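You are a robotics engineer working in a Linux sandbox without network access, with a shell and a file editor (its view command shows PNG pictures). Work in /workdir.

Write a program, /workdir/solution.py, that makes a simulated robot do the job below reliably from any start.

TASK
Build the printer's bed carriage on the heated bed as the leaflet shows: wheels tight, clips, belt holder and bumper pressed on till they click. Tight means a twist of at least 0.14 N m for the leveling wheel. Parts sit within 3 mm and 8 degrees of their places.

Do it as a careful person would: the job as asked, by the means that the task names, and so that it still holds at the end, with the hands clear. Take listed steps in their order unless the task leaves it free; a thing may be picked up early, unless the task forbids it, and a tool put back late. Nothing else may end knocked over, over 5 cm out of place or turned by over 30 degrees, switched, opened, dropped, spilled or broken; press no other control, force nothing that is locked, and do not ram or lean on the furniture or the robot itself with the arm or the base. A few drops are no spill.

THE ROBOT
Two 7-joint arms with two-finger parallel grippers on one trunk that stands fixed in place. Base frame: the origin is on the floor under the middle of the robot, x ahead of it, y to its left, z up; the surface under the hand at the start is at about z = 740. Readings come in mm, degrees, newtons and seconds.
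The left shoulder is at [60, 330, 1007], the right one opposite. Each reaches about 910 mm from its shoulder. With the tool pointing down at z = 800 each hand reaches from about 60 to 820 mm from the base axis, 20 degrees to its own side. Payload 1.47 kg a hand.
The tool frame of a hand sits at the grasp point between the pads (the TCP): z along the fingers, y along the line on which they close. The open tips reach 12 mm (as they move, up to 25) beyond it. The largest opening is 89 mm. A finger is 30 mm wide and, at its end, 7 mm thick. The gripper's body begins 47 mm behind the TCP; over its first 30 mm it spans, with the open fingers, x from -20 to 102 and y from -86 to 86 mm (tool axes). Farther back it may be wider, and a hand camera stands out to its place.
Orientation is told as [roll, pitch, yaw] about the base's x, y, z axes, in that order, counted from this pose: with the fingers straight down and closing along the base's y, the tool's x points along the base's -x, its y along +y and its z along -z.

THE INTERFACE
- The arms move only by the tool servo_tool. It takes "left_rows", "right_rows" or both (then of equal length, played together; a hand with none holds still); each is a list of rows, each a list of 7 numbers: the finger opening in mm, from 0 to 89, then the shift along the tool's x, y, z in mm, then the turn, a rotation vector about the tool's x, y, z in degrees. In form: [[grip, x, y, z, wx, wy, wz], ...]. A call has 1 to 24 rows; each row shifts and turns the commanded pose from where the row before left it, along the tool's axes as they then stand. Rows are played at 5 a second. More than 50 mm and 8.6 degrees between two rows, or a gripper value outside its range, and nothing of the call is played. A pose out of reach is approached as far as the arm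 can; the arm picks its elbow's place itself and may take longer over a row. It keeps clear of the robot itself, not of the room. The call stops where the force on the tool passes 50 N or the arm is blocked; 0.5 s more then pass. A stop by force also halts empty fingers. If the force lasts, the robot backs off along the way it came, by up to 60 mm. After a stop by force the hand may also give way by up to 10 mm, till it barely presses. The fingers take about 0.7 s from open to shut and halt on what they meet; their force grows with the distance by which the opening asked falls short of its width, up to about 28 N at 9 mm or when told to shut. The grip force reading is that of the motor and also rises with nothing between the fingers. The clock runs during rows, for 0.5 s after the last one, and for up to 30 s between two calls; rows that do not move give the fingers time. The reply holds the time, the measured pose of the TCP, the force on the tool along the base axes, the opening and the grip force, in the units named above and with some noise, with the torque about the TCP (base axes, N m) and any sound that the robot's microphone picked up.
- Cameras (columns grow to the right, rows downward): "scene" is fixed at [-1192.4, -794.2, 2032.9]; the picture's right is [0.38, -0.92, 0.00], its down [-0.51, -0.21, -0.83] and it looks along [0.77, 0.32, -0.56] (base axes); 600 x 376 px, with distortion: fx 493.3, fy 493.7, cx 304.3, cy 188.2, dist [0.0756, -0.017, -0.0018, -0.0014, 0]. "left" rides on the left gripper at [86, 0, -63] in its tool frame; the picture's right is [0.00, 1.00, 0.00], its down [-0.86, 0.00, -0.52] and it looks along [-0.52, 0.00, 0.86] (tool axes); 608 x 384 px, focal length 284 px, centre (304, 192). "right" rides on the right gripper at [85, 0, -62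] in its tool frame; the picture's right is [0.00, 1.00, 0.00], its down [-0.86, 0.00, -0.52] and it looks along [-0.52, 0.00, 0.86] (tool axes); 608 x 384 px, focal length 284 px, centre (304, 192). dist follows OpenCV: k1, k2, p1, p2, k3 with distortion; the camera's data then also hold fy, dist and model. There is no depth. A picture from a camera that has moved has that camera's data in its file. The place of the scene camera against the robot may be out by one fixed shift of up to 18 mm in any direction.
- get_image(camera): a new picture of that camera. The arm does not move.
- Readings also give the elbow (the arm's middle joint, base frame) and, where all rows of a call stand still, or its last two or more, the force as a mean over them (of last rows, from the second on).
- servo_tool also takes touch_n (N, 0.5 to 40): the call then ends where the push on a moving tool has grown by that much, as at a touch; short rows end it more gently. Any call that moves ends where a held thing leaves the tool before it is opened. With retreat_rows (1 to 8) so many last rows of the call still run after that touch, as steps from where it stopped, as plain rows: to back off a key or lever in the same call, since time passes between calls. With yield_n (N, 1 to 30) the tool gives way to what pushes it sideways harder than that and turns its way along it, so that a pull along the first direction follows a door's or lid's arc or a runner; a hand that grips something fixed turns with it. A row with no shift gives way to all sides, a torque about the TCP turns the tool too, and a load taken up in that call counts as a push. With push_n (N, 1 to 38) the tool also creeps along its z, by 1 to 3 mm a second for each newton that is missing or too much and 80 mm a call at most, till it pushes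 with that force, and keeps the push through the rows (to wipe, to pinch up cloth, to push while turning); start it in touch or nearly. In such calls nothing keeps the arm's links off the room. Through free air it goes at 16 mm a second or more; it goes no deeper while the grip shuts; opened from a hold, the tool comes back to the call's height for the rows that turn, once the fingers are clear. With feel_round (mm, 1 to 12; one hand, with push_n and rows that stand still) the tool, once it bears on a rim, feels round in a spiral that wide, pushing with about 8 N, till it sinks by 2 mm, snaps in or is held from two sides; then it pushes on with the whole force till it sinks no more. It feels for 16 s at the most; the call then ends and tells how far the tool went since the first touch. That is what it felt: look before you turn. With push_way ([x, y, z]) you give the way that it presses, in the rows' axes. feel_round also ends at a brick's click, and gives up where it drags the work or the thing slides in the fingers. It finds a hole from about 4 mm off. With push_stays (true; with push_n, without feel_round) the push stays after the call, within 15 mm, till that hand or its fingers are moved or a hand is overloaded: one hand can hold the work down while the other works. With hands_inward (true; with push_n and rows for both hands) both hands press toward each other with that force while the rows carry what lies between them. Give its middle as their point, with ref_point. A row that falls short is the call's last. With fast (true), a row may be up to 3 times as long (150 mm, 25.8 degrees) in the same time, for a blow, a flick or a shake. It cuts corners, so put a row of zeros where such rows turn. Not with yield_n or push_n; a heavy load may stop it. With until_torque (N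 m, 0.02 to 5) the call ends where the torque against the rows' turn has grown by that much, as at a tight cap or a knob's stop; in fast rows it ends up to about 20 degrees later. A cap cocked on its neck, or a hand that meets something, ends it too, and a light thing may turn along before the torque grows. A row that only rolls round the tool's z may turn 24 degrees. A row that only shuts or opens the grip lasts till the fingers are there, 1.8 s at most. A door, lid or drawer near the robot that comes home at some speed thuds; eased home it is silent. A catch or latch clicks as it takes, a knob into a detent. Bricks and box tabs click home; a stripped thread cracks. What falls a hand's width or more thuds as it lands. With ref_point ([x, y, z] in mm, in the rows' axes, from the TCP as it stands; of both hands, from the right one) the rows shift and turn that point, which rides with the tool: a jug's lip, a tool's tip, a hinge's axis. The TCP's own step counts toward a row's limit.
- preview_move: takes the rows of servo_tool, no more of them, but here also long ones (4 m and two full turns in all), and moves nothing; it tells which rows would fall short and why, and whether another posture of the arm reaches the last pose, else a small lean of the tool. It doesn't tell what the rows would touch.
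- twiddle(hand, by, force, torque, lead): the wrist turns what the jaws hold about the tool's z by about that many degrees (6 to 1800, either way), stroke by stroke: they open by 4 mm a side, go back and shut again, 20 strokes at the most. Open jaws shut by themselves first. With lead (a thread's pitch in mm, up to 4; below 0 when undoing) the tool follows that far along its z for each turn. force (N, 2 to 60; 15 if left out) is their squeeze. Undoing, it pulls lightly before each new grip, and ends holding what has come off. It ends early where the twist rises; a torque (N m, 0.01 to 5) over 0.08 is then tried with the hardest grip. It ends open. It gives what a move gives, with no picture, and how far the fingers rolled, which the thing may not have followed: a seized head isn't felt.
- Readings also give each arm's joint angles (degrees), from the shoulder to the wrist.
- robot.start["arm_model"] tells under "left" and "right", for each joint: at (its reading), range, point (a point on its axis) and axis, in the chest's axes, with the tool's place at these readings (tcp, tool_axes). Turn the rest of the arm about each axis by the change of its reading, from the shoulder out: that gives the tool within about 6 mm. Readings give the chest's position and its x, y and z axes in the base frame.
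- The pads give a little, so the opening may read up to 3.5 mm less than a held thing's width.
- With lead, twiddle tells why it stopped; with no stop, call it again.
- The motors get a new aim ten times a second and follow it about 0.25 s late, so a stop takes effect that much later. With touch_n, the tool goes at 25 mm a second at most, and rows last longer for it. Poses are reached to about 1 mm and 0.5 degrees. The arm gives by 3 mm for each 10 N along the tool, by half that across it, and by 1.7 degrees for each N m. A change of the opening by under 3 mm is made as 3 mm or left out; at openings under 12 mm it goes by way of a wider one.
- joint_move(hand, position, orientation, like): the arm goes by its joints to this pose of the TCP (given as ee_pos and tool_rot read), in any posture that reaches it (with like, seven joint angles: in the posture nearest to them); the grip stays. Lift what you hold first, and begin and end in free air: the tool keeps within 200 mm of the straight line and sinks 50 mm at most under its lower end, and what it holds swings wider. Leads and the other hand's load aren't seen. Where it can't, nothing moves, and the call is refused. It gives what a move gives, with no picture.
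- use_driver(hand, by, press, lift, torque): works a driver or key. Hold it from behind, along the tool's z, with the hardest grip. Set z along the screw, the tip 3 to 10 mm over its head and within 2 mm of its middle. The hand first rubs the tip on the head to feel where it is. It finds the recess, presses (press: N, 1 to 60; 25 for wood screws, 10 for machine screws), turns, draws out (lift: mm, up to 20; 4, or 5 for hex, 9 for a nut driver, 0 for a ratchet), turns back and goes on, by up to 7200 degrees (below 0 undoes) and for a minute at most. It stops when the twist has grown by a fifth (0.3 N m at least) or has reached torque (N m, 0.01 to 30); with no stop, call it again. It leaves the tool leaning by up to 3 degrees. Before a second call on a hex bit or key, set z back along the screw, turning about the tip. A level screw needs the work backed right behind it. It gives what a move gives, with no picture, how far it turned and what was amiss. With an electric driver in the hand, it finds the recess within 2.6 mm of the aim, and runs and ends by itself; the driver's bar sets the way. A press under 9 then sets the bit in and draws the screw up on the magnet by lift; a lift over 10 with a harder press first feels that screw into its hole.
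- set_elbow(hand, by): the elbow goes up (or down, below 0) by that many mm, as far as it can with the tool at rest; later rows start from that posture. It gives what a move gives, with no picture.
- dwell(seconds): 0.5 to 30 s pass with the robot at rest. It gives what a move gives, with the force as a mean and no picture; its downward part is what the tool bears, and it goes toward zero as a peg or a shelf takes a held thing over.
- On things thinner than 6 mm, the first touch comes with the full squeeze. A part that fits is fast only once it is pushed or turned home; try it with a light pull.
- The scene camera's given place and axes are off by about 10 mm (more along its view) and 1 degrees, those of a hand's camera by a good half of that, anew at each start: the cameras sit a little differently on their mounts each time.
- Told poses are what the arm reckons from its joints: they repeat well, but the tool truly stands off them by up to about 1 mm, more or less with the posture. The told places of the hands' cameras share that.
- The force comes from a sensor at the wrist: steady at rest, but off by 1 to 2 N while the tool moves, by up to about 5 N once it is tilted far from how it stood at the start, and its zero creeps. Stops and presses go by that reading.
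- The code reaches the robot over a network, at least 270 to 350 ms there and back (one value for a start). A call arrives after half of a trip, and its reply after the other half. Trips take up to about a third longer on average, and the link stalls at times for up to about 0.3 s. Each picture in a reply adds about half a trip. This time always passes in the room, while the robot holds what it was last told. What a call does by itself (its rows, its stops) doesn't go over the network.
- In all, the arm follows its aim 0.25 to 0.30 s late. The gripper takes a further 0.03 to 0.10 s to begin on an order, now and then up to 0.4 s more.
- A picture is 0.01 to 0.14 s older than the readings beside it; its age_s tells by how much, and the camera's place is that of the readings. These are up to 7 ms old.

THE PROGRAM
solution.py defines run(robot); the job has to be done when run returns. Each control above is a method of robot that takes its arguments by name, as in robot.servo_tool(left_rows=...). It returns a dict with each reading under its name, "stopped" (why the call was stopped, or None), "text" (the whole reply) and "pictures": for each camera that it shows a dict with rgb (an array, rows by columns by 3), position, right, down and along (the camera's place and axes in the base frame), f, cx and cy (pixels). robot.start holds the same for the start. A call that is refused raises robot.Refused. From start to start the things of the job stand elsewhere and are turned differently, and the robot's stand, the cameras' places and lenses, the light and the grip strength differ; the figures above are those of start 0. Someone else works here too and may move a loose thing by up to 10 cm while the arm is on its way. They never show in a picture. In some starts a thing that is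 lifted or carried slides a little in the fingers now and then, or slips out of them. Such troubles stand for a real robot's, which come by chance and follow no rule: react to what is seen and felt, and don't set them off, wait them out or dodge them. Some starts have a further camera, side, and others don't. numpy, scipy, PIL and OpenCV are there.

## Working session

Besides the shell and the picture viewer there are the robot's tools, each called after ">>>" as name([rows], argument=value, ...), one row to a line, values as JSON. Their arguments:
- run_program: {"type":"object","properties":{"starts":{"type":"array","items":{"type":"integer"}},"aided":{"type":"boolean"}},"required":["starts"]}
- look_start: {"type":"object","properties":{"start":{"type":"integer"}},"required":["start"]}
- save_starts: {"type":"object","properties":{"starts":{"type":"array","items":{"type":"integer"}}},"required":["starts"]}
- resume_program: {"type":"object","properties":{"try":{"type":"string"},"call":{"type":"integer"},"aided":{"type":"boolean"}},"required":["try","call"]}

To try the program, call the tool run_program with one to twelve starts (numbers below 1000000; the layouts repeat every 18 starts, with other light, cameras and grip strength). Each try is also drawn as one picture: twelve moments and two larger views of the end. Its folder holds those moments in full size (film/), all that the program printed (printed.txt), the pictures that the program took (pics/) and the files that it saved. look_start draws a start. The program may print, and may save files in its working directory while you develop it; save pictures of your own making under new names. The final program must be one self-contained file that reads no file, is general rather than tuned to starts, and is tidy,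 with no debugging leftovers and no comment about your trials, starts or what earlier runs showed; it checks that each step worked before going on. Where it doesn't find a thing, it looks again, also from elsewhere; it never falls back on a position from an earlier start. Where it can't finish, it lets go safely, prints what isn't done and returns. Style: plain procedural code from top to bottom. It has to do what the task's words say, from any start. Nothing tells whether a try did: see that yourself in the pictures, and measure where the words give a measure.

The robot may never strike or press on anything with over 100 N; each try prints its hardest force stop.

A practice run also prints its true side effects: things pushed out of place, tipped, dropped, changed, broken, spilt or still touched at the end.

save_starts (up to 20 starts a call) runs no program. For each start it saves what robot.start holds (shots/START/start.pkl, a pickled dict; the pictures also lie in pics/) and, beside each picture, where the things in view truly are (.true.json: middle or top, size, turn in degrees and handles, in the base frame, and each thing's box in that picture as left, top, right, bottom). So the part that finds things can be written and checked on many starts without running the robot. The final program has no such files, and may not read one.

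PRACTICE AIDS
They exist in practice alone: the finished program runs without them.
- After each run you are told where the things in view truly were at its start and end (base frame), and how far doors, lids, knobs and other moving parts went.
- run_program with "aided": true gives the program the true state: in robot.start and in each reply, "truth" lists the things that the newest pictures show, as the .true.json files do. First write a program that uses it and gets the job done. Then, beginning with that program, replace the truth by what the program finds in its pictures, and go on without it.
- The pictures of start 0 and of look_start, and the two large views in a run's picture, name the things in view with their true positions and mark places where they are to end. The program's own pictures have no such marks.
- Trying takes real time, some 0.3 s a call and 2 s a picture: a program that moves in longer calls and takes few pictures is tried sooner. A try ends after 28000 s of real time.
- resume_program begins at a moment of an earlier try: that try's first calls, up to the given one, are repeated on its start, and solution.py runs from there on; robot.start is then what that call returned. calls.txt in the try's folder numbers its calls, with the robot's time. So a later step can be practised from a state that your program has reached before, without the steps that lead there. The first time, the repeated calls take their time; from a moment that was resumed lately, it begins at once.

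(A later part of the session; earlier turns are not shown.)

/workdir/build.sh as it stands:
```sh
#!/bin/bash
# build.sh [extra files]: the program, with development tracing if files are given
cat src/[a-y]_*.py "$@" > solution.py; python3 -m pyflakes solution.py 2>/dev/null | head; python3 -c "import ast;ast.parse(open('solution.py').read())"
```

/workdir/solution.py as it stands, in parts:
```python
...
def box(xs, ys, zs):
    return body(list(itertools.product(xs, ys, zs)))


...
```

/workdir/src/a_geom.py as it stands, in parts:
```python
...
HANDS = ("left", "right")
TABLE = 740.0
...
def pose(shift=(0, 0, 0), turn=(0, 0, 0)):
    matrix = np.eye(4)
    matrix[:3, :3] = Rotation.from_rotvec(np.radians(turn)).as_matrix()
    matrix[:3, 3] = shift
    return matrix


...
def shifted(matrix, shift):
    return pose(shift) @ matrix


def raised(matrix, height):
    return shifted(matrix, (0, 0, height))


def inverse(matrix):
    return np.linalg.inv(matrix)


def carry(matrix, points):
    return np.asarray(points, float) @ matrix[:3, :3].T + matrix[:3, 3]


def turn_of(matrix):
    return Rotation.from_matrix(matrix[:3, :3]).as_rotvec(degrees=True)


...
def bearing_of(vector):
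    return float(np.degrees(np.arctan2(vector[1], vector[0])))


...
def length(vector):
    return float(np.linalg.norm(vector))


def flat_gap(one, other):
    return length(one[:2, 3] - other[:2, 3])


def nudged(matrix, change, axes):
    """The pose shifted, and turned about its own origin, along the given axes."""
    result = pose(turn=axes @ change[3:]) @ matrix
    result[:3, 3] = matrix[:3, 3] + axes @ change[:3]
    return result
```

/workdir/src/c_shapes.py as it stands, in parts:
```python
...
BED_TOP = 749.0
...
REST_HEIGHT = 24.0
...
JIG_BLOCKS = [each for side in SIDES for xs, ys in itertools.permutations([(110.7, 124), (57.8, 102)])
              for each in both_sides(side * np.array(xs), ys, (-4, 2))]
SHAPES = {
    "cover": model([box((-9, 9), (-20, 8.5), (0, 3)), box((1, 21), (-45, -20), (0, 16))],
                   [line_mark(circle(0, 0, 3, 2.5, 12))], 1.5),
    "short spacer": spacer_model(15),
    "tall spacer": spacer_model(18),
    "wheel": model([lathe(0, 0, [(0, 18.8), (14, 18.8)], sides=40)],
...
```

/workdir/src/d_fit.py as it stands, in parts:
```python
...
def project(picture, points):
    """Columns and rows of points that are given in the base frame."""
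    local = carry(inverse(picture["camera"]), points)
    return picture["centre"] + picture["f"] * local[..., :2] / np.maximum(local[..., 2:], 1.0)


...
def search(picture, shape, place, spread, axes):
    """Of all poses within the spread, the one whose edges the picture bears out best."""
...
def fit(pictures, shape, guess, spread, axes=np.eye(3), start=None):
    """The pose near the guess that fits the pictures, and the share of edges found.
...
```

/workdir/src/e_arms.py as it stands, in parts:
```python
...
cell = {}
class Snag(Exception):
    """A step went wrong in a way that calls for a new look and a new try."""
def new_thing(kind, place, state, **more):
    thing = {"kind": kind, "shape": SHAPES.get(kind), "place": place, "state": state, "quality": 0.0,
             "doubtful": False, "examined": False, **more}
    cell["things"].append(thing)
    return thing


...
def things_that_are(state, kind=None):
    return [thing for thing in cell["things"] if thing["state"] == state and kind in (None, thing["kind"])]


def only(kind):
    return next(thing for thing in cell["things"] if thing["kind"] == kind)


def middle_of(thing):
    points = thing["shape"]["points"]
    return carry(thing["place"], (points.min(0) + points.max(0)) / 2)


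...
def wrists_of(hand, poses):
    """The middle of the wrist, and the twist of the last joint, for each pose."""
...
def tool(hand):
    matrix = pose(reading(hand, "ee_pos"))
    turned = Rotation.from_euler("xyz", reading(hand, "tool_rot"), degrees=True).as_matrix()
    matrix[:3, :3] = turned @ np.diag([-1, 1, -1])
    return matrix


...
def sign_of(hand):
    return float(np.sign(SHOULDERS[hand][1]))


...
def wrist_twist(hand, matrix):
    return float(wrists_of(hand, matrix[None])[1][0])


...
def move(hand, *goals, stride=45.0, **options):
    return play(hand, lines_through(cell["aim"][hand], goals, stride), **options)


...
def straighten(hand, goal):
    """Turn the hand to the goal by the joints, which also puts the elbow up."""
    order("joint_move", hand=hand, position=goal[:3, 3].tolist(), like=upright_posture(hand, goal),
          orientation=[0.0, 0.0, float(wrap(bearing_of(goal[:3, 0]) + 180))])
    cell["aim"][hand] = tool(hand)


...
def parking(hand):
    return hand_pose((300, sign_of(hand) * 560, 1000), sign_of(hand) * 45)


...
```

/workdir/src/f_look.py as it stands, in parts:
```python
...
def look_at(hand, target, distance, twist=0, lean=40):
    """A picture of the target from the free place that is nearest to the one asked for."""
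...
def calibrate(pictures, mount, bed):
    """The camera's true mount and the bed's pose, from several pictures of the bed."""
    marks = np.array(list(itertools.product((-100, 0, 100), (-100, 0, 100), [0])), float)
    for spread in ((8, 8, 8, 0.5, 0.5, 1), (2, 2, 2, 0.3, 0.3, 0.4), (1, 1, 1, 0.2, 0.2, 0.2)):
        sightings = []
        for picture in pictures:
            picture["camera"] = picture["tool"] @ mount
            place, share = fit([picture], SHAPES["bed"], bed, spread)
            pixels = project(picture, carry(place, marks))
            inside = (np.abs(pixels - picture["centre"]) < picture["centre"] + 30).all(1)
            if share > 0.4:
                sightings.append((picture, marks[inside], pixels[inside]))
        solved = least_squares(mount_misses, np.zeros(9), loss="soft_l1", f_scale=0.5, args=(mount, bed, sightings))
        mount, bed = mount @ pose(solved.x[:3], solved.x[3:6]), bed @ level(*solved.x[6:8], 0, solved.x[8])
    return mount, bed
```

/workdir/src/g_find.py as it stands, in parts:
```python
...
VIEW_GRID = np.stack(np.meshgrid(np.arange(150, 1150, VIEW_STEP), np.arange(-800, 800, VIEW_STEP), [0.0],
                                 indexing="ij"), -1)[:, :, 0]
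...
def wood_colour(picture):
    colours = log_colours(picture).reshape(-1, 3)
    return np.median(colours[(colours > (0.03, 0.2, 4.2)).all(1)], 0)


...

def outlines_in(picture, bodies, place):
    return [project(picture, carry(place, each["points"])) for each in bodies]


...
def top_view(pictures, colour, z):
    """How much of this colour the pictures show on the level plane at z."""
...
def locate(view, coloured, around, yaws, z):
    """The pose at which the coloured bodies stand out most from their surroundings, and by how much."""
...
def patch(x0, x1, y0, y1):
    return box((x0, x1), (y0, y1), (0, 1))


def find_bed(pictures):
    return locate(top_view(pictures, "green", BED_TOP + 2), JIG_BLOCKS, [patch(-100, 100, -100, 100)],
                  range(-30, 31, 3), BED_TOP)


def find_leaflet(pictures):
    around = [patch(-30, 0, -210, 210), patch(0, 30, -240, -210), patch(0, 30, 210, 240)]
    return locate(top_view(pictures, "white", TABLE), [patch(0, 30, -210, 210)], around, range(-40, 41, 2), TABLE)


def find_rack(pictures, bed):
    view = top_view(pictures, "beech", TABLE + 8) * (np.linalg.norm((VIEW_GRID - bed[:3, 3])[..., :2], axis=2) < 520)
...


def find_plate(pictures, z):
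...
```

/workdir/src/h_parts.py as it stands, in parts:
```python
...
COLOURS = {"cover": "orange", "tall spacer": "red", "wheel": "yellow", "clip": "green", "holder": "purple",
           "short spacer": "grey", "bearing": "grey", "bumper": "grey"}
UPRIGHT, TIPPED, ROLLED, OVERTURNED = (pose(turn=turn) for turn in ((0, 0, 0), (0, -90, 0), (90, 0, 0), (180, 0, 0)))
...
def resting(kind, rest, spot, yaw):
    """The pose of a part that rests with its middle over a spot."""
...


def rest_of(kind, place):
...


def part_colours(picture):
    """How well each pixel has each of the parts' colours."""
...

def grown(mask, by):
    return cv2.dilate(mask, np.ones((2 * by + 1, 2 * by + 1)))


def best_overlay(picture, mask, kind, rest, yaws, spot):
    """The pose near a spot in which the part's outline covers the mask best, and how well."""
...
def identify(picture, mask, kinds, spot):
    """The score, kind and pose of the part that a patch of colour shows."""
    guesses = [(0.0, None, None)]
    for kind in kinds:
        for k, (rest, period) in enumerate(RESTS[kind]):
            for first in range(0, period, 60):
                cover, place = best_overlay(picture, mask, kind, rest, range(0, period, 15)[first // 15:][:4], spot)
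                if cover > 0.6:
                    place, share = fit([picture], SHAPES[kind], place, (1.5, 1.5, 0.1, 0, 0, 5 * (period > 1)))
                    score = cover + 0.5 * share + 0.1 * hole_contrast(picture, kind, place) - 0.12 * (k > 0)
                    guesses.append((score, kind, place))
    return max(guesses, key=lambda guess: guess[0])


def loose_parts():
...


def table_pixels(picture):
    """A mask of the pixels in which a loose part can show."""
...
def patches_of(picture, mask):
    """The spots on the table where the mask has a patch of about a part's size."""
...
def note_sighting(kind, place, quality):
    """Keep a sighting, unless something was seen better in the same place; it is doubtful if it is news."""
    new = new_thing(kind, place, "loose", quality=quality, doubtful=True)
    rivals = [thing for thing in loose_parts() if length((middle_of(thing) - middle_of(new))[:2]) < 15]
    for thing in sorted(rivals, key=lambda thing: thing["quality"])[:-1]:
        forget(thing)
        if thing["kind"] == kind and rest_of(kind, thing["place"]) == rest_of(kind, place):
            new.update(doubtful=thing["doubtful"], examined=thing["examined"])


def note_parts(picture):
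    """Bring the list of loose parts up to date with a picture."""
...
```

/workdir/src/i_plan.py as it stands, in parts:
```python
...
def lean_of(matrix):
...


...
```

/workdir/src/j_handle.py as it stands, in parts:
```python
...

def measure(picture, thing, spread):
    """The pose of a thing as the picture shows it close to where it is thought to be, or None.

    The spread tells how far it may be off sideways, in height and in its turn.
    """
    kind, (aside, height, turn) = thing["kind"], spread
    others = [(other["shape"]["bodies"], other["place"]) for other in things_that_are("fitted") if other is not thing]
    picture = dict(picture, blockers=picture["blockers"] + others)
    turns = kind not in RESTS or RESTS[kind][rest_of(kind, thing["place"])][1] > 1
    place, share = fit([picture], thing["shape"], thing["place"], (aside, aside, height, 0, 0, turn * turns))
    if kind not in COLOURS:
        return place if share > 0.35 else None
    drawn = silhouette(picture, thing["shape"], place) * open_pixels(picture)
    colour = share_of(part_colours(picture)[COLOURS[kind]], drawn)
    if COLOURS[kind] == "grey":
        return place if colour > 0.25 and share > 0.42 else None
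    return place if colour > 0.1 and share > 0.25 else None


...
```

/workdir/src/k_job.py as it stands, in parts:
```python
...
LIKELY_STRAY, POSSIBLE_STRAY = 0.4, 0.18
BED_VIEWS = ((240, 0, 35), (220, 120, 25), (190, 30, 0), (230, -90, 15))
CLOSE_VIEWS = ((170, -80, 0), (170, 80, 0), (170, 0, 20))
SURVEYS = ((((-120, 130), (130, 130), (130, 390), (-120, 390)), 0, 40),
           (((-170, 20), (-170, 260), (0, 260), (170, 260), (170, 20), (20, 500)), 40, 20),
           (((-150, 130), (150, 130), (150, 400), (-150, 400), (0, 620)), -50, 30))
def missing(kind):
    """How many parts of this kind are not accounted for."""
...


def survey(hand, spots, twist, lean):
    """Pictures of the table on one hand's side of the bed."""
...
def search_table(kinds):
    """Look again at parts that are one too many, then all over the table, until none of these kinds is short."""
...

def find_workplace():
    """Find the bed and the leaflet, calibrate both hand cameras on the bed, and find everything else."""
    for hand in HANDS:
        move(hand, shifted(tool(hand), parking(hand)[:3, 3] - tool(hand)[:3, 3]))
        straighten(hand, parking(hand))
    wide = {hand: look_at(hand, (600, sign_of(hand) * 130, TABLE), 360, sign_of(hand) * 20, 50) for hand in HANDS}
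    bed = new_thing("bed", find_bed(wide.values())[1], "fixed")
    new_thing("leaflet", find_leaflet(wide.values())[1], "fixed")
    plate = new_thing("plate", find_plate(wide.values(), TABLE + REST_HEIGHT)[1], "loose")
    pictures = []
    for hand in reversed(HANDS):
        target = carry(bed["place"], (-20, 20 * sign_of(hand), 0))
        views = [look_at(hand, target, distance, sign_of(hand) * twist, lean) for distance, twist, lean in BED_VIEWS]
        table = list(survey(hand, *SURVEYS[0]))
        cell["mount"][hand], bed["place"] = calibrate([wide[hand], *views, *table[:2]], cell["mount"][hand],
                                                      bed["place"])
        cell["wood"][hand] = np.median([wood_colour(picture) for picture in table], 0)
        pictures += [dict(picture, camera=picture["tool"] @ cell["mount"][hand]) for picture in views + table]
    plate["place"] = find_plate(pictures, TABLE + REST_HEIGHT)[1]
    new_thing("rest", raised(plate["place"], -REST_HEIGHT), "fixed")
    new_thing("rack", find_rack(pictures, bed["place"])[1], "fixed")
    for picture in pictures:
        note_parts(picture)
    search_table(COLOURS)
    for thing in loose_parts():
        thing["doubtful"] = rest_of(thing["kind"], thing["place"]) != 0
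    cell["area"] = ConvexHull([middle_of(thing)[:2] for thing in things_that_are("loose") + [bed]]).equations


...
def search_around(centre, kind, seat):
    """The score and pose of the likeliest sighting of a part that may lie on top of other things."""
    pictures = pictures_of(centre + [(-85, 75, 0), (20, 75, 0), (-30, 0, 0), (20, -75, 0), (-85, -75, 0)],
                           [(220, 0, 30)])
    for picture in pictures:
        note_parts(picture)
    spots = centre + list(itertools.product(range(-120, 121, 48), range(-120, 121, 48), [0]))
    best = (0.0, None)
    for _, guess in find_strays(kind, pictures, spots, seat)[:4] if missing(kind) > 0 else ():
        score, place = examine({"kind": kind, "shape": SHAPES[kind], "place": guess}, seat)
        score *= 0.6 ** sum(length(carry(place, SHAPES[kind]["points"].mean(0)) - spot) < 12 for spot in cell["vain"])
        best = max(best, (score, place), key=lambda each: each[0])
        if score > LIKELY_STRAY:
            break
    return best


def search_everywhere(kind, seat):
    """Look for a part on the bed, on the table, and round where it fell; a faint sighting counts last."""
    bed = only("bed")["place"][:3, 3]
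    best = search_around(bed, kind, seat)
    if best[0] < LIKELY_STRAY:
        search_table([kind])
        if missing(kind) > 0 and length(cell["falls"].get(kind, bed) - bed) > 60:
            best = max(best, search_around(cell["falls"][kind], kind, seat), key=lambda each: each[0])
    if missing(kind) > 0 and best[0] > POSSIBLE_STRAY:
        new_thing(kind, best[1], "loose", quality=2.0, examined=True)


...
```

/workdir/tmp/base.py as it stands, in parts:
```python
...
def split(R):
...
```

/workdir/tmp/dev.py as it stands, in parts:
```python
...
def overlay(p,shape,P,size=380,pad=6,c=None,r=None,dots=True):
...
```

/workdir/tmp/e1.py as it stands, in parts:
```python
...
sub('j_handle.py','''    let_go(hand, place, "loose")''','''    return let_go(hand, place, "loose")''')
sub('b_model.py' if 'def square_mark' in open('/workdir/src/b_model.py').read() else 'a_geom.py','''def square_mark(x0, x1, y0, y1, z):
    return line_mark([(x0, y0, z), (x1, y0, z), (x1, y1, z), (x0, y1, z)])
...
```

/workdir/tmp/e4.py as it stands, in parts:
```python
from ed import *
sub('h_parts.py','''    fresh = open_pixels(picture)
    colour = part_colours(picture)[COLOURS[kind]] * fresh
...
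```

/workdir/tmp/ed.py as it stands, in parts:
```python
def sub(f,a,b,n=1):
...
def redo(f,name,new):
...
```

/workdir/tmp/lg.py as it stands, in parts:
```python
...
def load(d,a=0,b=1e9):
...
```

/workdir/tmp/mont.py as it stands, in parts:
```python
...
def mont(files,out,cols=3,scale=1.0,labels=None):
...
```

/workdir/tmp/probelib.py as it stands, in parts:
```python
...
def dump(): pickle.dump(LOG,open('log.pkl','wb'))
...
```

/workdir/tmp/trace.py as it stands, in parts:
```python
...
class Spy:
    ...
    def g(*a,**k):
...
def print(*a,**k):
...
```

```bash
cd /workdir/tmp; cat > x5.py <<'E'
from lg import *
run='033_start7'
L=load(run,60,160);S=pickle.load(open('/workdir/runs/%s/states.pkl'%run,'rb'));cell.update(pickle.loads(S[min(S)]));cell['held']=None
for p in L:
    T=[x for x in p['truth'] or [] if 'cover' in x['name']]
    if not T or T[0]['tilt']!=180: continue
    cell['things']=[dict(t,shape=SHAPES[t['kind']]) for t in p['things'] if t['kind']!='cover'];note_parts(p)
    print(p['call'],project(p,np.array(T[0]['centre'])).round(),[(rest_of('cover',t['place']),middle_of(t).round(),round(t['quality'],2)) for t in things_that_are('loose','cover')])
E
python3 x5.py; cd ..; ./build.sh tmp/drop2.py tmp/trace.py
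```

```text
67 [290. 283.] []
69 [206. 332.] []
71 [237. 452.] []
73 [175. 469.] []
75 [161. 582.] []
79 [121. 515.] []
86 [283. 435.] []
90 [-49328. -87241.] []
92 [-238.  290.] []
94 [248. 448.] []
98 [-38828. -95546.] []
100 [-327.  232.] []
107 [367. 292.] []
111 [125.  89.] []
113 [191. 286.] []
120 [266. 449.] []
124 [-46241. -96578.] []
126 [-323.  271.] []
128 [78. 28.] []
130 [-132.  278.] []
132 [ -0. 476.] []
134 [123. 586.] []
136 [163. 488.] []
140 [161. 680.] []
145 [ 90. 182.] []
149 [359. 203.] []
151 [241. 323.] []
153 [138. 422.] []
155 [ 32. 397.] []
157 [234. 466.] []
```

```bash
cd /workdir/tmp; cat > x6.py <<'E'
from lg import *
run='033_start7'
L=load(run,60,160);S=pickle.load(open('/workdir/runs/%s/states.pkl'%run,'rb'));cell.update(pickle.loads(S[min(S)]));cell['held']=None
ims=[];lab=[]
for p in L:
    if p['call'] not in (67,107,113,149): continue
    cell['things']=[dict(t,shape=SHAPES[t['kind']]) for t in p['things'] if t['kind']!='cover']
    P=resting('cover',OVERTURNED,(300,265,740),0);ims.append(overlay(p,SHAPES['cover'],P,300,25,dots=False));lab.append(str(p['call']))
    col,free=part_colours(p),table_pixels(p);mask=col['orange'].astype('f4')*free
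    for spot in patches_of(p,mask):
        s,k,pl=identify(p,mask,['cover'],spot);print(p['call'],spot,s,k,pl is not None and rest_of(k,pl))
    q=dict(p,rgb=(np.dstack([col['orange'],free,col['red']])*255).astype('u1'));ims.append(overlay(q,SHAPES['cover'],P,300,25,dots=False));lab.append('mask')
mont(ims,'a.png',4,1.0,lab)
E
python3 x6.py
```

```text
67 [534.1  307.55 740.  ] 0.0 None False
67 [477.7  309.77 740.  ] 0.0 None False
67 [299.99 264.19 740.  ] 1.0497955181432324 cover 1
107 [300.48 267.69 740.  ] 1.1337899198125325 cover 1
113 [301.31 251.05 740.  ] 0.9620130437391776 cover 0
149 [301.01 261.25 740.  ] 1.1650411468082003 cover 1
```

View /workdir/tmp/a.png

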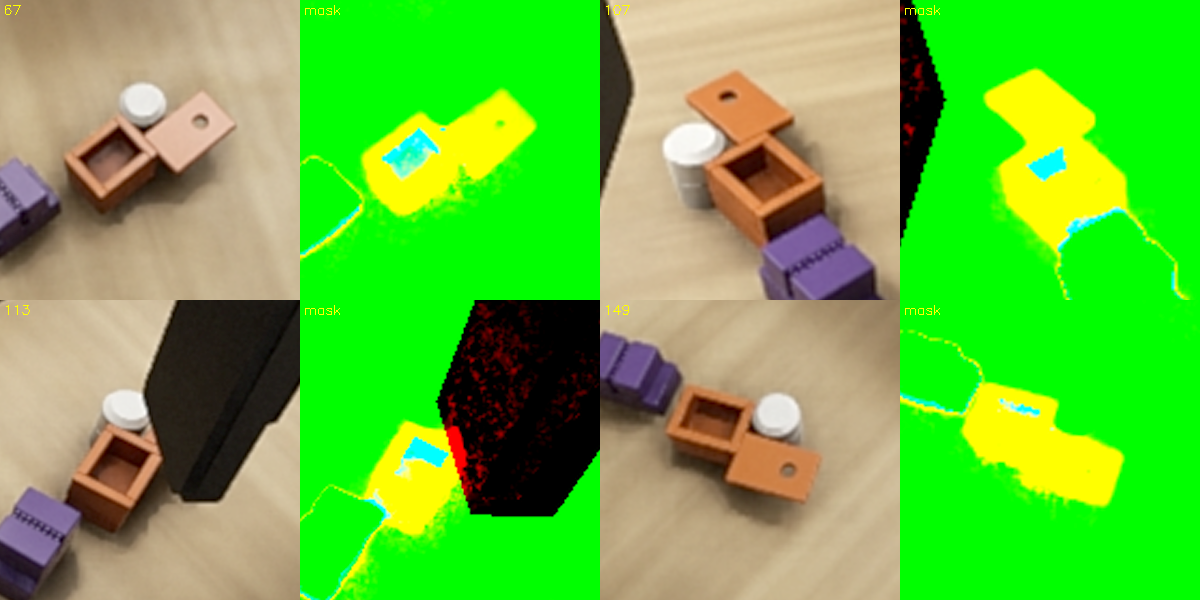

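```bash
cd /workdir/tmp; cat > x7.py <<'E'
from lg import *
import dev
run='033_start7'
L=load(run,60,160);S=pickle.load(open('/workdir/runs/%s/states.pkl'%run,'rb'));cell.update(pickle.loads(S[min(S)]));cell['held']=None
_n=dev.note_sighting
def ns(k,p,q):
    m=middle_of({'shape':SHAPES[k],'place':p})
    if length(m[:2]-(300,265))<45: print('   sight',k,rest_of(k,p),m,round(q,2),[(t['kind'],round(length((middle_of(t)-m)[:2]),1),round(t['quality'],2)) for t in loose_parts() if length(middle_of(t)-m)<25])
    _n(k,p,q)
dev.note_sighting=ns
for p in L:
    if p['call'] not in (67,107,111,113,149): continue
    cell['things']=[dict(t,shape=SHAPES[t['kind']]) for t in p['things'] if t['kind']!='cover'];print(p['call']);note_parts(p)
E
python3 x7.py
```

```text
67
   sight cover 1 [299.78 265.12 747.99] 0.79 [('bumper', 13.3, 1.12)]
107
   sight cover 1 [299.91 266.5  747.98] 0.85 [('bumper', 13.3, 1.12)]
111
113
149
   sight cover 1 [300.08 265.11 748.  ] 0.88 [('bumper', 13.6, 1.12)]
```

```bash
cd /workdir/tmp; python3 - <<'E'
from ed import *
sub('h_parts.py','''    rivals = [thing for thing in loose_parts() if length((middle_of(thing) - middle_of(new))[:2]) < 15]
''','''    rivals = [thing for thing in loose_parts() if length((middle_of(thing) - middle_of(new))[:2])
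              < (15 if COLOURS[thing["kind"]] == COLOURS[kind] else 9)]
''')
E
python3 x4.py | head -6; cat v14.py | head -30; cat v17.py
```

```text
033_start7 1 [299.78 265.12 747.99] q 0.79 [[300.0, 265.0, 748.0]] 1.9s
   left False 1 [357.03 324.98 756.  ] w 53.57736061346779 cost 8.6 lean 0/0 2s
   left False 2 [ 500.8  -226.07  785.  ] w 18 cost 17.1 lean -35/55 2s
   right False 0 [ 491.2  -226.07  740.  ] w 20 cost 8.9 lean -30/60 5s
   left True 0 [526.75 134.99 749.  ] w 20 cost 3.3 lean 10/10 0s
033_start13 1 [365.88 249.22 748.  ] q 0.89 [[366.0, 249.0, 748.0]] 1.3s
from v11 import *
import collections
WANT={'cover':1,'short spacer':1,'tall spacer':3,'wheel':4,'bearing':3,'clip':3,'bumper':1,'holder':1}
def recal(L):
    for h in HANDS:
        C=[p for p in L if p['hand']==h];m=inverse(C[0]['tool'])@C[0]['camera'];b=L[0]['bed'].copy();b[2,3]=749
        m,b,n,rms=calibrate(C[:7],m,b)
        for p in C: p['camera']=p['tool']@m
if __name__=='__main__':
  for s in map(int,sys.argv[1:]):
    L=setup(s);recal(L);T=true_things(s);t=time.time()
    for p in L[2:]: note_parts(p)
    n=collections.Counter(t['kind'] for t in loose_parts());errs=[];yw=[];bad=[]
    for k,P in T:
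        if k=='plate': continue
        c=middle_of(dict(shape=SHAPES[k],place=P));th=min(loose_parts(),key=lambda t:length((middle_of(t)-c)[:2]));d=length((middle_of(th)-c)[:2])
        dy=abs(wrap(bearing_of(th['place'][:3,1])-bearing_of(P[:3,1]),RESTS[k][0][1]))
        if d>3 or th['kind']!=k or dy>6: bad.append((k,th['kind'],round(d,1),round(dy)))
        else: errs.append(d)
    print(s,'%.0fs'%(time.time()-t),{k:n[k]-WANT[k] for k in WANT if n[k]!=WANT[k]},'err %.1f %.1f'%(np.median(errs),max(errs)),bad,'minq %.2f'%min(t['quality'] for t in loose_parts()))
from dev import *
import time
def dry(s):
    cell.update(pickle.load(open('world%d.pkl'%s,'rb')));cell.update(failed=[],busy='left');cell['things']=[t for t in cell['things'] if t['kind']!='bulk']
    out=[];t0=time.time()
    for kind,on,seat in STEPS:
        base=[t for t in cell['things'] if t['kind']==on][0];goal=base['place']@seat
        try:
            for k in range(4):
                p=plan_next_move(kind,goal);p['part']['place']=p['goal'];cell['busy']=p['hand']
                ls=lean_of(p['start']@p['grasp']),lean_of(p['goal']@p['grasp'])
                if p['cost']>2.5 and kind!='clip' or p['cost']>8: out.append('%s%s:%s%.0f/%.0f c%.1f'%('' if p['seating'] else '~',kind[:2],p['hand'][0],*ls,p['cost']))
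                if p['seating']: break
            else: out.append('LOOP')
            p['part']['state']='fitted'
            if kind=='wheel':
                h,g,a,b=turning_range(p['part']);cell['busy']=h
                if a-b<250: out.append('turn %s %.0f l%.0f'%(h[0],a-b,lean_of(g)))
            if kind in('clip','bumper','holder'): cell['busy']=pressing_pose(p['part'])[0]
        except Snag as e: out.append('FAIL %s'%e)
    print(s,'%.0fs'%(time.time()-t0),' | '.join(out))
for s in map(int,sys.argv[1:]): dry(s)
```

```bash
cd /workdir/tmp; (python3 v14.py 18 19 20 21 22 23 24 25 26 > o1.txt 2>&1 &) ; python3 v14.py 27 28 29 30 31 32 33 34 35 > o2.txt 2>&1; sleep 15; cat o1.txt o2.txt | cut -c1-200 | tail -30
```

```text
Traceback (most recent call last):
  File "/workdir/tmp/v14.py", line 11, in <module>
    L=setup(s);recal(L);T=true_things(s);t=time.time()
               ~~~~~^^^
  File "/workdir/tmp/v14.py", line 7, in recal
    m,b,n,rms=calibrate(C[:7],m,b)
    ^^^^^^^^^
ValueError: not enough values to unpack (expected 4, got 2)
Traceback (most recent call last):
  File "/workdir/tmp/v14.py", line 11, in <module>
    L=setup(s);recal(L);T=true_things(s);t=time.time()
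               ~~~~~^^^
  File "/workdir/tmp/v14.py", line 7, in recal
    m,b,n,rms=calibrate(C[:7],m,b)
    ^^^^^^^^^
ValueError: not enough values to unpack (expected 4, got 2)
```

```bash
cd /workdir/tmp; cat > x8.py <<'E'
# replay the survey pictures through note_parts and compare with what the run found
from lg import *
import multiprocessing as mp,time,os
cv2.setNumThreads(1)
def one(run):
    S=pickle.load(open('/workdir/runs/%s/states.pkl'%run,'rb'));k=min(S);st=pickle.loads(S[k])
    f='/workdir/tmp/surveys/%s.pkl'%run
    if not os.path.exists(f): pickle.dump([p for p in pickle.load(open('/workdir/runs/%s/log.pkl'%run,'rb')) if p['call']<=k],open(f,'wb'))
    L=pickle.load(open(f,'rb'));cell.update(st);cell['held']=None
    old=[dict({'examined':False,'doubtful':False},**t,shape=SHAPES[t['kind']]) for t in st['things']];cell['things']=[t for t in old if t['kind'] not in COLOURS];t0=time.time()
    for p in L[2:]:
        p['smooth']=cv2.GaussianBlur(p['rgb'].astype(np.float32),(0,0),0.6);p['camera']=p['tool']@cell['mount'][p['hand']];note_parts(p)
    bad=[]
    for t in loose_parts():
        o=min((o for o in old if o['kind']==t['kind']),key=lambda o:length(middle_of(o)-middle_of(t)));d=length(middle_of(o)-middle_of(t))
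        if d>2 or rest_of(t['kind'],t['place']): bad.append((t['kind'],round(d,1),rest_of(t['kind'],t['place'])))
    return run,{k:missing(k) for k in COLOURS if missing(k)},bad,'%.0fs'%(time.time()-t0)
if __name__=='__main__':
    os.makedirs('surveys',exist_ok=True)
    R=[os.path.basename(d) for r in sys.argv[1:] for d in sorted(glob.glob('/workdir/runs/%s_start*'%r))]
    for run in R:
        f='/workdir/tmp/surveys/%s.pkl'%run
        if not os.path.exists(f):
            k=min(pickle.load(open('/workdir/runs/%s/states.pkl'%run,'rb')));pickle.dump([p for p in pickle.load(open('/workdir/runs/%s/log.pkl'%run,'rb')) if p['call']<=k],open(f,'wb'))
    with mp.Pool(2) as pool:
        for r in pool.imap(one,R): print(*r,flush=True)
E
time python3 x8.py 031 032 033 030
```

```text
031_start38 {} [] 14s
031_start39 {} [] 16s
031_start40 {} [] 19s
031_start41 {} [] 16s
031_start42 {} [] 13s
031_start43 {} [] 17s
031_start44 {} [] 24s
031_start50 {} [] 18s
031_start51 {} [] 26s
031_start52 {} [] 22s
032_start1 {} [] 19s
032_start10 {} [] 15s
032_start11 {} [] 15s
032_start12 {} [] 16s
032_start13 {} [] 20s
032_start6 {} [] 14s
033_start0 {} [] 23s
033_start13 {} [] 21s
033_start17 {} [] 27s
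033_start3 {} [] 19s
033_start7 {} [] 15s
033_start9 {} [] 18s
030_start15 {} [] 27s
030_start16 {'bearing': -1} [('bearing', 573.4, 0)] 19s
030_start4 {} [] 16s
030_start5 {} [] 15s
030_start8 {} [] 17s
real	4m24.083s
user	8m18.647s
sys	0m7.657s
```

```bash
cd /workdir/tmp; cat > x9.py <<'E'
from x8 import *
print(one('030_start16'))
for t in things_that_are('loose','bearing'): print(middle_of(t),t['quality'],[(o['kind'],round(length(middle_of(o)-middle_of(t)))) for o in loose_parts() if 0<length(middle_of(o)-middle_of(t))<30])
S=pickle.load(open('/workdir/runs/030_start16/states.pkl','rb'));print(min(S),len(pickle.load(open('surveys/030_start16.pkl','rb'))))
E
python3 x9.py; head -3 ../runs/030_start16/trace.txt | cut -c1-200
```

```text
('030_start16', {'bearing': -1}, [('bearing', 573.4, 0)], '15s')
[ 565.28 -221.13  747.5 ] 1.0820673 []
[ 678.37 -145.14  747.5 ] 1.1054826 []
[ 614.9  -138.86  747.5 ] 1.0825689 []
[330.07 358.74 747.49] 0.67723614 [('holder', 15)]
56 18
  56  134 found [492.6  49.8 749. ] {}
  56  134 == cover [85. 85.]
  56  134 plan left seat [340.1 186.4 740. ] [577.6 134.9 749. ] lean 0/0 cost 2.8
```

```bash
cd /workdir/tmp; python3 - <<'E'
from ed import *
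sub('h_parts.py','''              < (15 if COLOURS[thing["kind"]] == COLOURS[kind] else 9)]
''','''              < (10 if [kind, thing["kind"]].count("cover") == 1 else 15)]
''')
sub('h_parts.py','''    """Keep a sighting, unless something was seen better in the same place; it is doubtful if it is news."""
''','''    """Keep a sighting, unless something was seen better in the same place; it is doubtful if it is news.

    Another part can stand close to the middle of the cover, in the corner between its tab and its box.
    """
''')
E
python3 x9.py | head -1; python3 x7.py; cd ..; ./build.sh tmp/drop2.py tmp/trace.py; grep -c DROP solution.py
```

```text
('030_start16', {}, [], '16s')
67
   sight cover 1 [299.78 265.12 747.99] 0.79 [('bumper', 13.3, 1.12)]
107
   sight cover 1 [299.91 266.5  747.98] 0.85 [('bumper', 13.3, 1.12)]
111
113
149
   sight cover 1 [300.08 265.11 748.  ] 0.88 [('bumper', 13.6, 1.12)]
1
```

```bash
cd /workdir; sed -n '1,3p;300,304p' runs/031_start38/calls.txt | cut -c1-220; cat runs/031_start38/printed.txt | head; ./build.sh; awk 'length>120{print FILENAME":"FNR": "length}' src/*.py; python3 - <<'E'
import ast,re
s=open('/workdir/solution.py').read();t=ast.parse(s)
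names=[n.name for n in t.body if isinstance(n,(ast.FunctionDef,ast.ClassDef))]
for n in t.body:
    if isinstance(n,ast.Assign):
        names+=[x.id for tg in n.targets for x in ast.walk(tg) if isinstance(x,ast.Name)]
uses={}
for x in ast.walk(t):
    if isinstance(x,ast.Name) and isinstance(x.ctx,ast.Load): uses[x.id]=uses.get(x.id,0)+1
print('unused',[n for n in names if n not in uses]);print('dups',[n for n in set(names) if names.count(n)>1]);print(len(s.split('\n')))
print([i+1 for i,l in enumerate(s.split('\n')) if l!=l.rstrip()], [m.start() for m in re.finditer(r'\n{4,}',s)])
E
grep -n "start=\|axes" src/d_fit.py | head -20; grep -n "fit(" src/*.py | grep -v "def "
```

```text
1 3.1 s servo_tool
2 7.6 s joint_move
3 10.9 s servo_tool
300 667.0 s servo_tool
301 668.4 s servo_tool
302 670.0 s servo_tool
303 671.5 s servo_tool
304 673.0 s servo_tool
unused ['run']
dups []
1740
[] [14444]
78:def edge_rates(picture, points, normals, place, axes):
82:    moves = [np.broadcast_to(axis, world.shape) for axis in axes.T]
83:    moves += [np.radians(np.cross(axis, world - place[:3, 3])) for axis in axes.T]
88:def search(picture, shape, place, spread, axes):
95:    pixels, rates = edge_rates(picture, points, normals, place, axes)
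111:    return nudged(place, changes[scores.argmax()], axes)
114:def edge_terms(picture, shape, place, axes, width):
119:    pixels, rates = edge_rates(picture, points, normals, place, axes)
124:def fit(pictures, shape, guess, spread, axes=np.eye(3), start=None):
130:    place = search(pictures[-1], shape, guess, spread, axes) if start is None else start
133:        terms = [edge_terms(picture, shape, place, axes, width) for picture in pictures]
137:        so_far = np.concatenate([(place[:3, 3] - guess[:3, 3]) @ axes, turn_of(place @ inverse(guess)) @ axes])
139:        place = nudged(place, np.linalg.solve(normal, rates.T @ (weights * offsets) - so_far / spread ** 2), axes)
src/f_look.py:60:            place, share = fit([picture], SHAPES["bed"], bed, spread)
src/h_parts.py:100:                    place, share = fit([picture], SHAPES[kind], place, (1.5, 1.5, 0.1, 0, 0, 5 * (period > 1)))
src/h_parts.py:157:                and fit([picture], thing["shape"], thing["place"], (1, 1, 0.1, 0, 0, 1))[1] < 0.35):
src/h_parts.py:229:            place = fit(pictures, shape, guess, spread)[0]
src/j_handle.py:53:    place, share = fit([picture], thing["shape"], thing["place"], (aside, aside, height, 0, 0, turn * turns))
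src/k_job.py:125:    fits = [fit(pictures, SHAPES["plate"], guess @ pose(turn=tilt), (3, 3, 4, 2, 2, 2))
```

```bash
cd /workdir/tmp; python3 - <<'E'
from ed import *
sub('a_geom.py','''def nudged(matrix, change, axes):
    """The pose shifted, and turned about its own origin, along the given axes."""
    result = pose(turn=axes @ change[3:]) @ matrix
    result[:3, 3] = matrix[:3, 3] + axes @ change[:3]
''','''def nudged(matrix, change):
    """The pose shifted, and turned about its own origin."""
    result = pose(turn=change[3:]) @ matrix
    result[:3, 3] = matrix[:3, 3] + change[:3]
''')
s=open('/workdir/src/d_fit.py').read()
s=s.replace('place, axes, width)','place, width)').replace('place, axes)','place)').replace('spread, axes):','spread):').replace('for axis in axes.T','for axis in np.eye(3)')
s=s.replace('changes[scores.argmax()], axes)','changes[scores.argmax()])').replace('spread, axes=np.eye(3), start=None):','spread):')
s=s.replace('search(pictures[-1], shape, guess, spread, axes) if start is None else start','search(pictures[-1], shape, guess, spread)')
s=s.replace('np.concatenate([(place[:3, 3] - guess[:3, 3]) @ axes, turn_of(place @ inverse(guess)) @ axes])','np.concatenate([place[:3, 3] - guess[:3, 3], turn_of(place @ inverse(guess))])').replace('/ spread ** 2), axes)','/ spread ** 2))')
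open('/workdir/src/d_fit.py','w').write('\n\n'+s.strip('\n')+'\n')
E
grep -n axes ../src/*.py; cat > x10.py <<'E'
from lg import *
import os
for f in sorted(glob.glob('surveys/*.pkl')):
    L=pickle.load(open(f,'rb'));run=os.path.basename(f)[:-4];S=pickle.load(open('/workdir/runs/%s/states.pkl'%run,'rb'));st=pickle.loads(S[min(S)]);cell.update(st)
    for p in L: p['smooth']=cv2.GaussianBlur(p['rgb'].astype(np.float32),(0,0),0.6)
    w=L[:2];b=[t for t in st['things'] if t['kind']=='bed'][0]['place']
    a=[find_bed(w)[0],find_leaflet(w)[0],find_plate(w,764)[0]]
    for p in L: p['camera']=p['tool']@cell['mount'][p['hand']]
    print(run[4:],np.array(a+[find_plate(L[2:],764)[0],find_rack(L[2:],b)[0]]),np.array([fit([p],SHAPES['bed'],b,(1,1,1,.2,.2,.2))[1] for p in L[:6]+L[10:14]]).min().round(2),flush=True)
E
python3 x10.py | paste - -
```

```text
start15 [0.64 0.78 0.67 0.7  0.27] 0.84	start16 [0.54 0.74 0.61 0.71 0.36] 0.87
start4 [0.51 0.77 0.56 0.7  0.38] 0.73	start5 [0.26 0.65 0.35 0.64 0.36] 0.61
start8 [0.68 0.8  0.69 0.71 0.26] 0.63	start38 [0.65 0.8  0.66 0.67 0.28] 0.86
start39 [0.64 0.68 0.68 0.67 0.3 ] 0.85	start40 [0.38 0.7  0.53 0.7  0.36] 0.81
start41 [0.32 0.62 0.33 0.6  0.35] 0.8	start42 [0.6  0.59 0.39 0.73 0.33] 0.72
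start43 [0.4  0.74 0.41 0.68 0.35] 0.66	start44 [0.74 0.78 0.69 0.7  0.28] 0.6
start50 [0.74 0.83 0.67 0.65 0.33] 0.75	start51 [0.59 0.58 0.62 0.73 0.27] 0.55
start52 [0.59 0.74 0.61 0.68 0.35] 0.78	start1 [0.5  0.74 0.53 0.65 0.36] 0.86
start10 [0.52 0.63 0.58 0.71 0.36] 0.78	start11 [0.59 0.69 0.75 0.71 0.28] 0.83
start12 [0.59 0.76 0.43 0.65 0.36] 0.72	start13 [0.63 0.73 0.45 0.68 0.33] 0.69
start6 [0.59 0.75 0.45 0.74 0.35] 0.66	start0 [0.39 0.66 0.45 0.54 0.34] 0.87
start13 [0.59 0.73 0.45 0.68 0.33] 0.55	start17 [0.57 0.78 0.66 0.6  0.29] 0.71
start3 [0.72 0.82 0.7  0.67 0.3 ] 0.76	start7 [0.31 0.69 0.37 0.66 0.35] 0.66
start9 [0.66 0.71 0.68 0.61 0.33] 0.76	
```

```bash
cd /workdir/tmp; cat > x11.py <<'E'
from lg import *
import os
for f in sorted(glob.glob('surveys/*.pkl')):
    L=pickle.load(open(f,'rb'))[:2];run=os.path.basename(f)[:-4];S=pickle.load(open('/workdir/runs/%s/states.pkl'%run,'rb'));st=pickle.loads(S[min(S)]);cell.update(st)
    for p in L: p['smooth']=cv2.GaussianBlur(p['rgb'].astype(np.float32),(0,0),0.6)
    b=[t for t in st['things'] if t['kind']=='bed'][0]['place'];out=[]
    for w in (L,L[:1],L[1:]):
        s,P=find_bed(w);out.append('%.2f(%2.0f %2.0f)'%(s,flat_gap(P,b),bearing_of(P[:3,0])))
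    v=top_view(L,'green',BED_TOP+2)*(np.linalg.norm((VIEW_GRID-b[:3,3])[...,:2],axis=2)>190)
    print(run[9:],*out,'other %.2f'%locate(v.astype('f4'),JIG_BLOCKS,[patch(-100,100,-100,100)],range(-30,31,3),BED_TOP)[0],flush=True)
E
python3 x11.py | paste - -
```

```text
15 0.64( 4  0) 0.73( 2  0) 0.71( 7  0) other 0.23	16 0.54( 3  0) 0.47( 4  0) 0.54( 3  0) other 0.25
4 0.51( 3  0) 0.46( 5  0) 0.47( 3  0) other 0.24	5 0.26( 4  3) 0.38( 2  0) 0.38(14  0) other 0.24
8 0.68( 2  0) 0.72( 2  0) 0.56( 1  0) other 0.27	38 0.65( 4  0) 0.77( 0  0) 0.64( 7  0) other 0.20
39 0.64( 4  0) 0.74( 8  0) 0.77( 3  0) other 0.11	40 0.38( 1 -3) 0.45( 5  0) 0.42( 7  0) other 0.24
41 0.32( 8  3) 0.35( 8  0) 0.35( 3  0) other 0.25	42 0.60( 5  0) 0.65( 5  0) 0.34( 4  0) other 0.26
43 0.40( 4  0) 0.40( 5  0) 0.42( 4  0) other 0.24	44 0.74( 4  0) 0.77( 4  0) 0.65( 4  0) other 0.26
50 0.74( 3  0) 0.80( 5  0) 0.75( 2  0) other 0.20	51 0.59( 4  0) 0.74( 5  0) 0.66( 8  0) other 0.23
52 0.59( 3  0) 0.46( 3  0) 0.61( 2  0) other 0.25	1 0.50( 7  0) 0.56( 9  0) 0.37( 6  0) other 0.23
10 0.52( 9  0) 0.61( 9  0) 0.32( 7 -3) other 0.23	11 0.59( 5  0) 0.68( 9  0) 0.74( 7  0) other 0.23
12 0.59( 5  0) 0.49( 8  0) 0.57( 8  0) other 0.24	13 0.63( 2  0) 0.63( 3  0) 0.47( 4  0) other 0.23
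6 0.59( 1  0) 0.56( 4  0) 0.36( 2  0) other 0.27	0 0.39( 5  0) 0.43( 4  0) 0.32( 5  0) other 0.24
13 0.59( 4  0) 0.58( 2  0) 0.45( 4  0) other 0.24	17 0.57( 2  0) 0.73( 5  0) 0.67( 8  0) other 0.18
3 0.72( 4  0) 0.67( 4  0) 0.77( 4  0) other 0.14	7 0.31( 5  0) 0.38( 5  0) 0.41( 8  0) other 0.24
9 0.66( 3  0) 0.73( 7  0) 0.61( 3  0) other 0.17	
```

```bash
cd /workdir/tmp; cat > x12.py <<'E'
from lg import *
ims=[]
for run in ('030_start5','031_start41'):
    L=pickle.load(open('surveys/%s.pkl'%run,'rb'))[:2]
    for p in L: p['smooth']=cv2.GaussianBlur(p['rgb'].astype(np.float32),(0,0),0.6);ims.append(p['rgb'][::-1,::-1,::-1].copy())
    v=top_view(L,'green',BED_TOP+2);ims.append(cv2.cvtColor((v[::-1,::-1]*255).astype('u1'),cv2.COLOR_GRAY2BGR))
mont(ims,'a.png',3,0.75)
E
python3 x12.py
```

```text
(no output)
```

View /workdir/tmp/a.png

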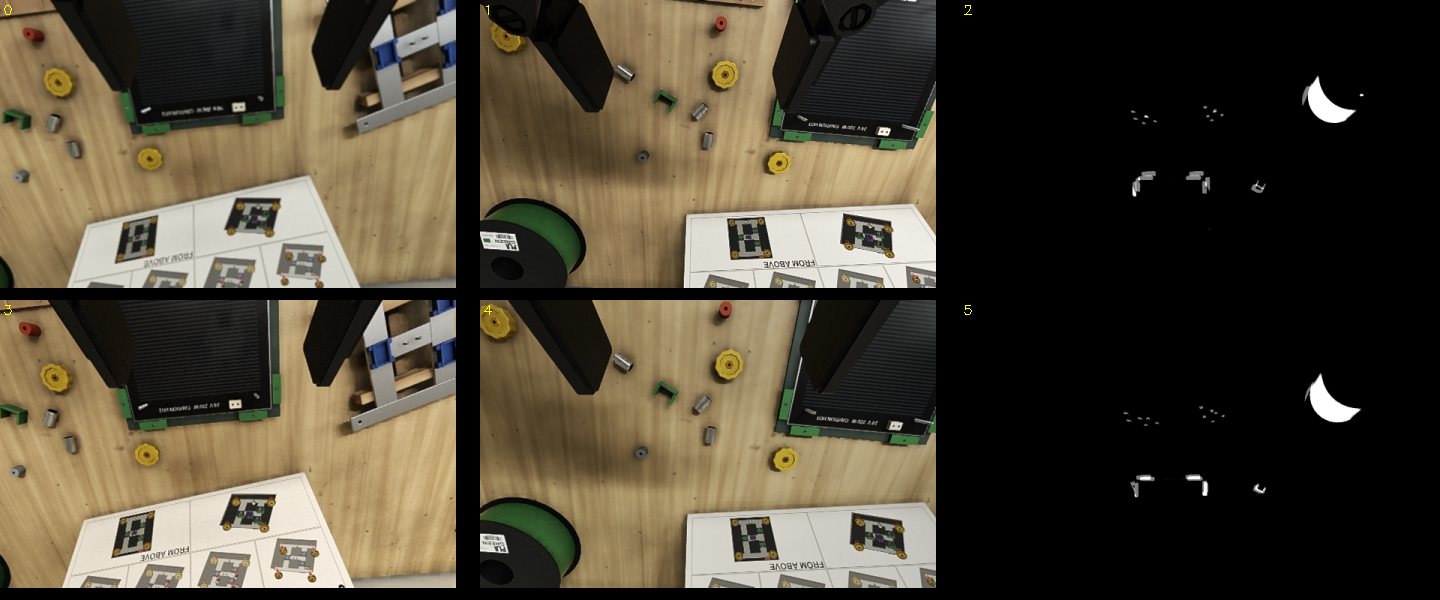

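```bash
cd /workdir/tmp; python3 - <<'E'
from ed import *
redo('g_find.py','find_bed','''
def find_bed(pictures):
    """The bed shows by the thin green blocks of its jig; broad patches of green are something else."""
    view = top_view(pictures, "green", BED_TOP + 2)
    broad = grown(cv2.erode(np.float32(view > 0.3), np.ones((13, 13))), 20)
    return locate(view * (1 - broad), JIG_BLOCKS, [patch(-100, 100, -100, 100)], range(-30, 31, 3), BED_TOP)
''')
redo('h_parts.py','grown','')
sub('g_find.py','''def outlines_in(''','''def grown(mask, by):
    return cv2.dilate(mask, np.ones((2 * by + 1, 2 * by + 1)))


def outlines_in(''')
redo('k_job.py','find_workplace','''
def overview():
    """Find the leaflet, the bed and the plate from high up, and anew from elsewhere if one of them shows faintly."""
    finders = {"leaflet": find_leaflet, "bed": find_bed, "plate": functools.partial(find_plate, z=TABLE + REST_HEIGHT)}
    found = {kind: [] for kind in finders}
    for ahead, aside, lean in OVERVIEWS:
        wide = {hand: look_at(hand, (ahead, sign_of(hand) * aside, TABLE), 360, sign_of(hand) * 20, lean)
                for hand in HANDS}
        for kind, finder in finders.items():
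            found[kind].append((*finder(wide.values()), wide))
        best = {kind: best_of(each) for kind, each in found.items()}
        cell["things"] = []
        for kind, (_, place, _) in best.items():
            new_thing(kind, place, "loose" if kind == "plate" else "fixed")
        if min(each[0] for each in best.values()) > 0.4:
            break
    if best["bed"][0] < 0.2:
        raise Snag("the bed is not to be seen")
    return best["bed"][2]


def find_workplace():
    """Find the large things, calibrate both hand cameras on the bed, and find everything else."""
    for hand in HANDS:
        move(hand, shifted(tool(hand), parking(hand)[:3, 3] - tool(hand)[:3, 3]))
        straighten(hand, parking(hand))
    wide, pictures = overview(), []
    bed, plate = only("bed"), only("plate")
    for hand in reversed(HANDS):
        target = carry(bed["place"], (-20, 20 * sign_of(hand), 0))
        views = [look_at(hand, target, distance, sign_of(hand) * twist, lean) for distance, twist, lean in BED_VIEWS]
        table = list(survey(hand, *SURVEYS[0]))
        cell["mount"][hand], bed["place"] = calibrate([wide[hand], *views, *table[:2]], cell["mount"][hand],
                                                      bed["place"])
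        cell["wood"][hand] = np.median([wood_colour(picture) for picture in table], 0)
        pictures += [dict(picture, camera=picture["tool"] @ cell["mount"][hand]) for picture in views + table]
    plate["place"] = find_plate(pictures, TABLE + REST_HEIGHT)[1]
    new_thing("rest", raised(plate["place"], -REST_HEIGHT), "fixed")
    new_thing("rack", find_rack(pictures, bed["place"])[1], "fixed")
    for picture in pictures:
        note_parts(picture)
    search_table(COLOURS)
    for thing in loose_parts():
        thing["doubtful"] = rest_of(thing["kind"], thing["place"]) != 0
    cell["area"] = ConvexHull([middle_of(thing)[:2] for thing in things_that_are("loose") + [bed]]).equations
''')
sub('k_job.py','BED_VIEWS = (','OVERVIEWS = ((600, 130, 50), (420, 130, 30), (520, 260, 40))\nBED_VIEWS = (')
sub('a_geom.py','''def nudged(''','''def best_of(candidates):
    """Of tuples that begin with a score, the one with the highest."""
    return max(candidates, key=lambda each: each[0])


def nudged(''')
sub('k_job.py','best = max(best, (score, place), key=lambda each: each[0])','best = best_of([best, (score, place)])')
sub('k_job.py','best = max(best, search_around(cell["falls"][kind], kind, seat), key=lambda each: each[0])','best = best_of([best, search_around(cell["falls"][kind], kind, seat)])')
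sub('h_parts.py','return max(guesses, key=lambda guess: guess[0])','return best_of(guesses)')
sub('f_look.py','''        solved = least_squares(''','''        if len(sightings) < 2:
            raise Snag("the bed is not seen well enough")
        solved = least_squares(''')
E
sed -i "s/    v=top_view(L,'green',BED_TOP+2)\*/    v=top_view(L,'green',BED_TOP+2);v=v*(1-grown(cv2.erode(np.float32(v > 0.3), np.ones((13, 13))), 20))*/; s/for w in (L,L\[:1\],L\[1:\])/for w in (L,)/" x11.py; python3 x11.py | paste - - - -; grep -n "def silhouette" -A8 ../src/h_parts.py
cat > x13.py <<'E'
from lg import *
S=pickle.load(open('/workdir/runs/030_start5/states.pkl','rb'));st=pickle.loads(S[min(S)]);cell.update(st);cell['things']=[dict(t,shape=SHAPES[t['kind']]) for t in st['things'] if t['kind'] in('bed','leaflet','plate')]
import dev
dev.travel=lambda h,g,o:print(h,g[:3,3],'lean %.0f twist %.0f'%(lean_of(g),wrist_twist(h,g)),wrists_of(h,g[None])[0][0],'eye',(g@cell['mount'][h])[:3,3]);dev.take_picture=lambda h:None
for a,s,l in OVERVIEWS:
    for h in HANDS: look_at(h,(a,sign_of(h)*s,TABLE),360,sign_of(h)*20,l)
E
python3 x13.py
```

```text
15 0.64( 4  0) other 0.05	16 0.54( 3  0) other 0.04	4 0.51( 3  0) other 0.03	5 0.26( 4  3) other 0.06
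8 0.68( 2  0) other 0.08	38 0.65( 4  0) other 0.08	39 0.64( 4  0) other 0.11	40 0.38( 1 -3) other 0.03
41 0.32( 8  3) other 0.07	42 0.60( 5  0) other 0.09	43 0.40( 4  0) other 0.07	44 0.74( 4  0) other 0.10
50 0.74( 3  0) other 0.12	51 0.59( 4  0) other 0.06	52 0.59( 3  0) other 0.03	1 0.50( 7  0) other 0.07
10 0.52( 9  0) other 0.04	11 0.59( 5  0) other 0.05	12 0.59( 5  0) other 0.09	13 0.63( 2  0) other 0.05
6 0.59( 1  0) other 0.10	0 0.39( 5  0) other 0.04	13 0.59( 4  0) other 0.05	17 0.57( 2  0) other 0.06
3 0.72( 4  0) other 0.14	7 0.31( 5  0) other 0.06	9 0.66( 3  0) other 0.17	
54:def silhouette(picture, shape, place):
55-    return paint(np.zeros(picture["rgb"].shape[:2], np.float32), outlines_in(picture, shape["bodies"], place), 1)
56-
57-
58-def best_overlay(picture, mask, kind, rest, yaws, spot):
59-    """The pose near a spot in which the part's outline covers the mask best, and how well."""
60-    best = (-1.0, None)
61-    centre = project(picture, spot + 8 * UP)
62-    half = int(30 * picture["f"] / max(carry(inverse(picture["camera"]), spot)[2], 60)) + 6
left [473.86 143.32 974.78] lean 50 twist 32 [ 247.7   204.33 1083.93] eye [ 482.67  143.96 1080.06]
right [ 486.94 -148.72  970.88] lean 50 twist -29 [ 259.49 -207.08 1078.8 ] eye [ 485.34 -140.48 1081.09]
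left [ 382.66  140.96 1004.  ] lean 30 twist 24 [ 212.07  215.58 1183.2 ] eye [ 425.89  131.63 1099.95]
right [ 394.38 -144.81  996.06] lean 30 twist -22 [ 222.16 -217.05 1174.69] eye [ 428.16 -127.75 1099.9 ]
left [436.21 252.25 993.24] lean 40 twist 30 [ 224.07  266.79 1140.11] eye [ 462.75  256.67 1095.4 ]
right [ 447.06 -260.08  987.23] lean 40 twist -27 [ 233.97 -271.37 1133.  ] eye [ 466.19 -253.81 1095.9 ]
```

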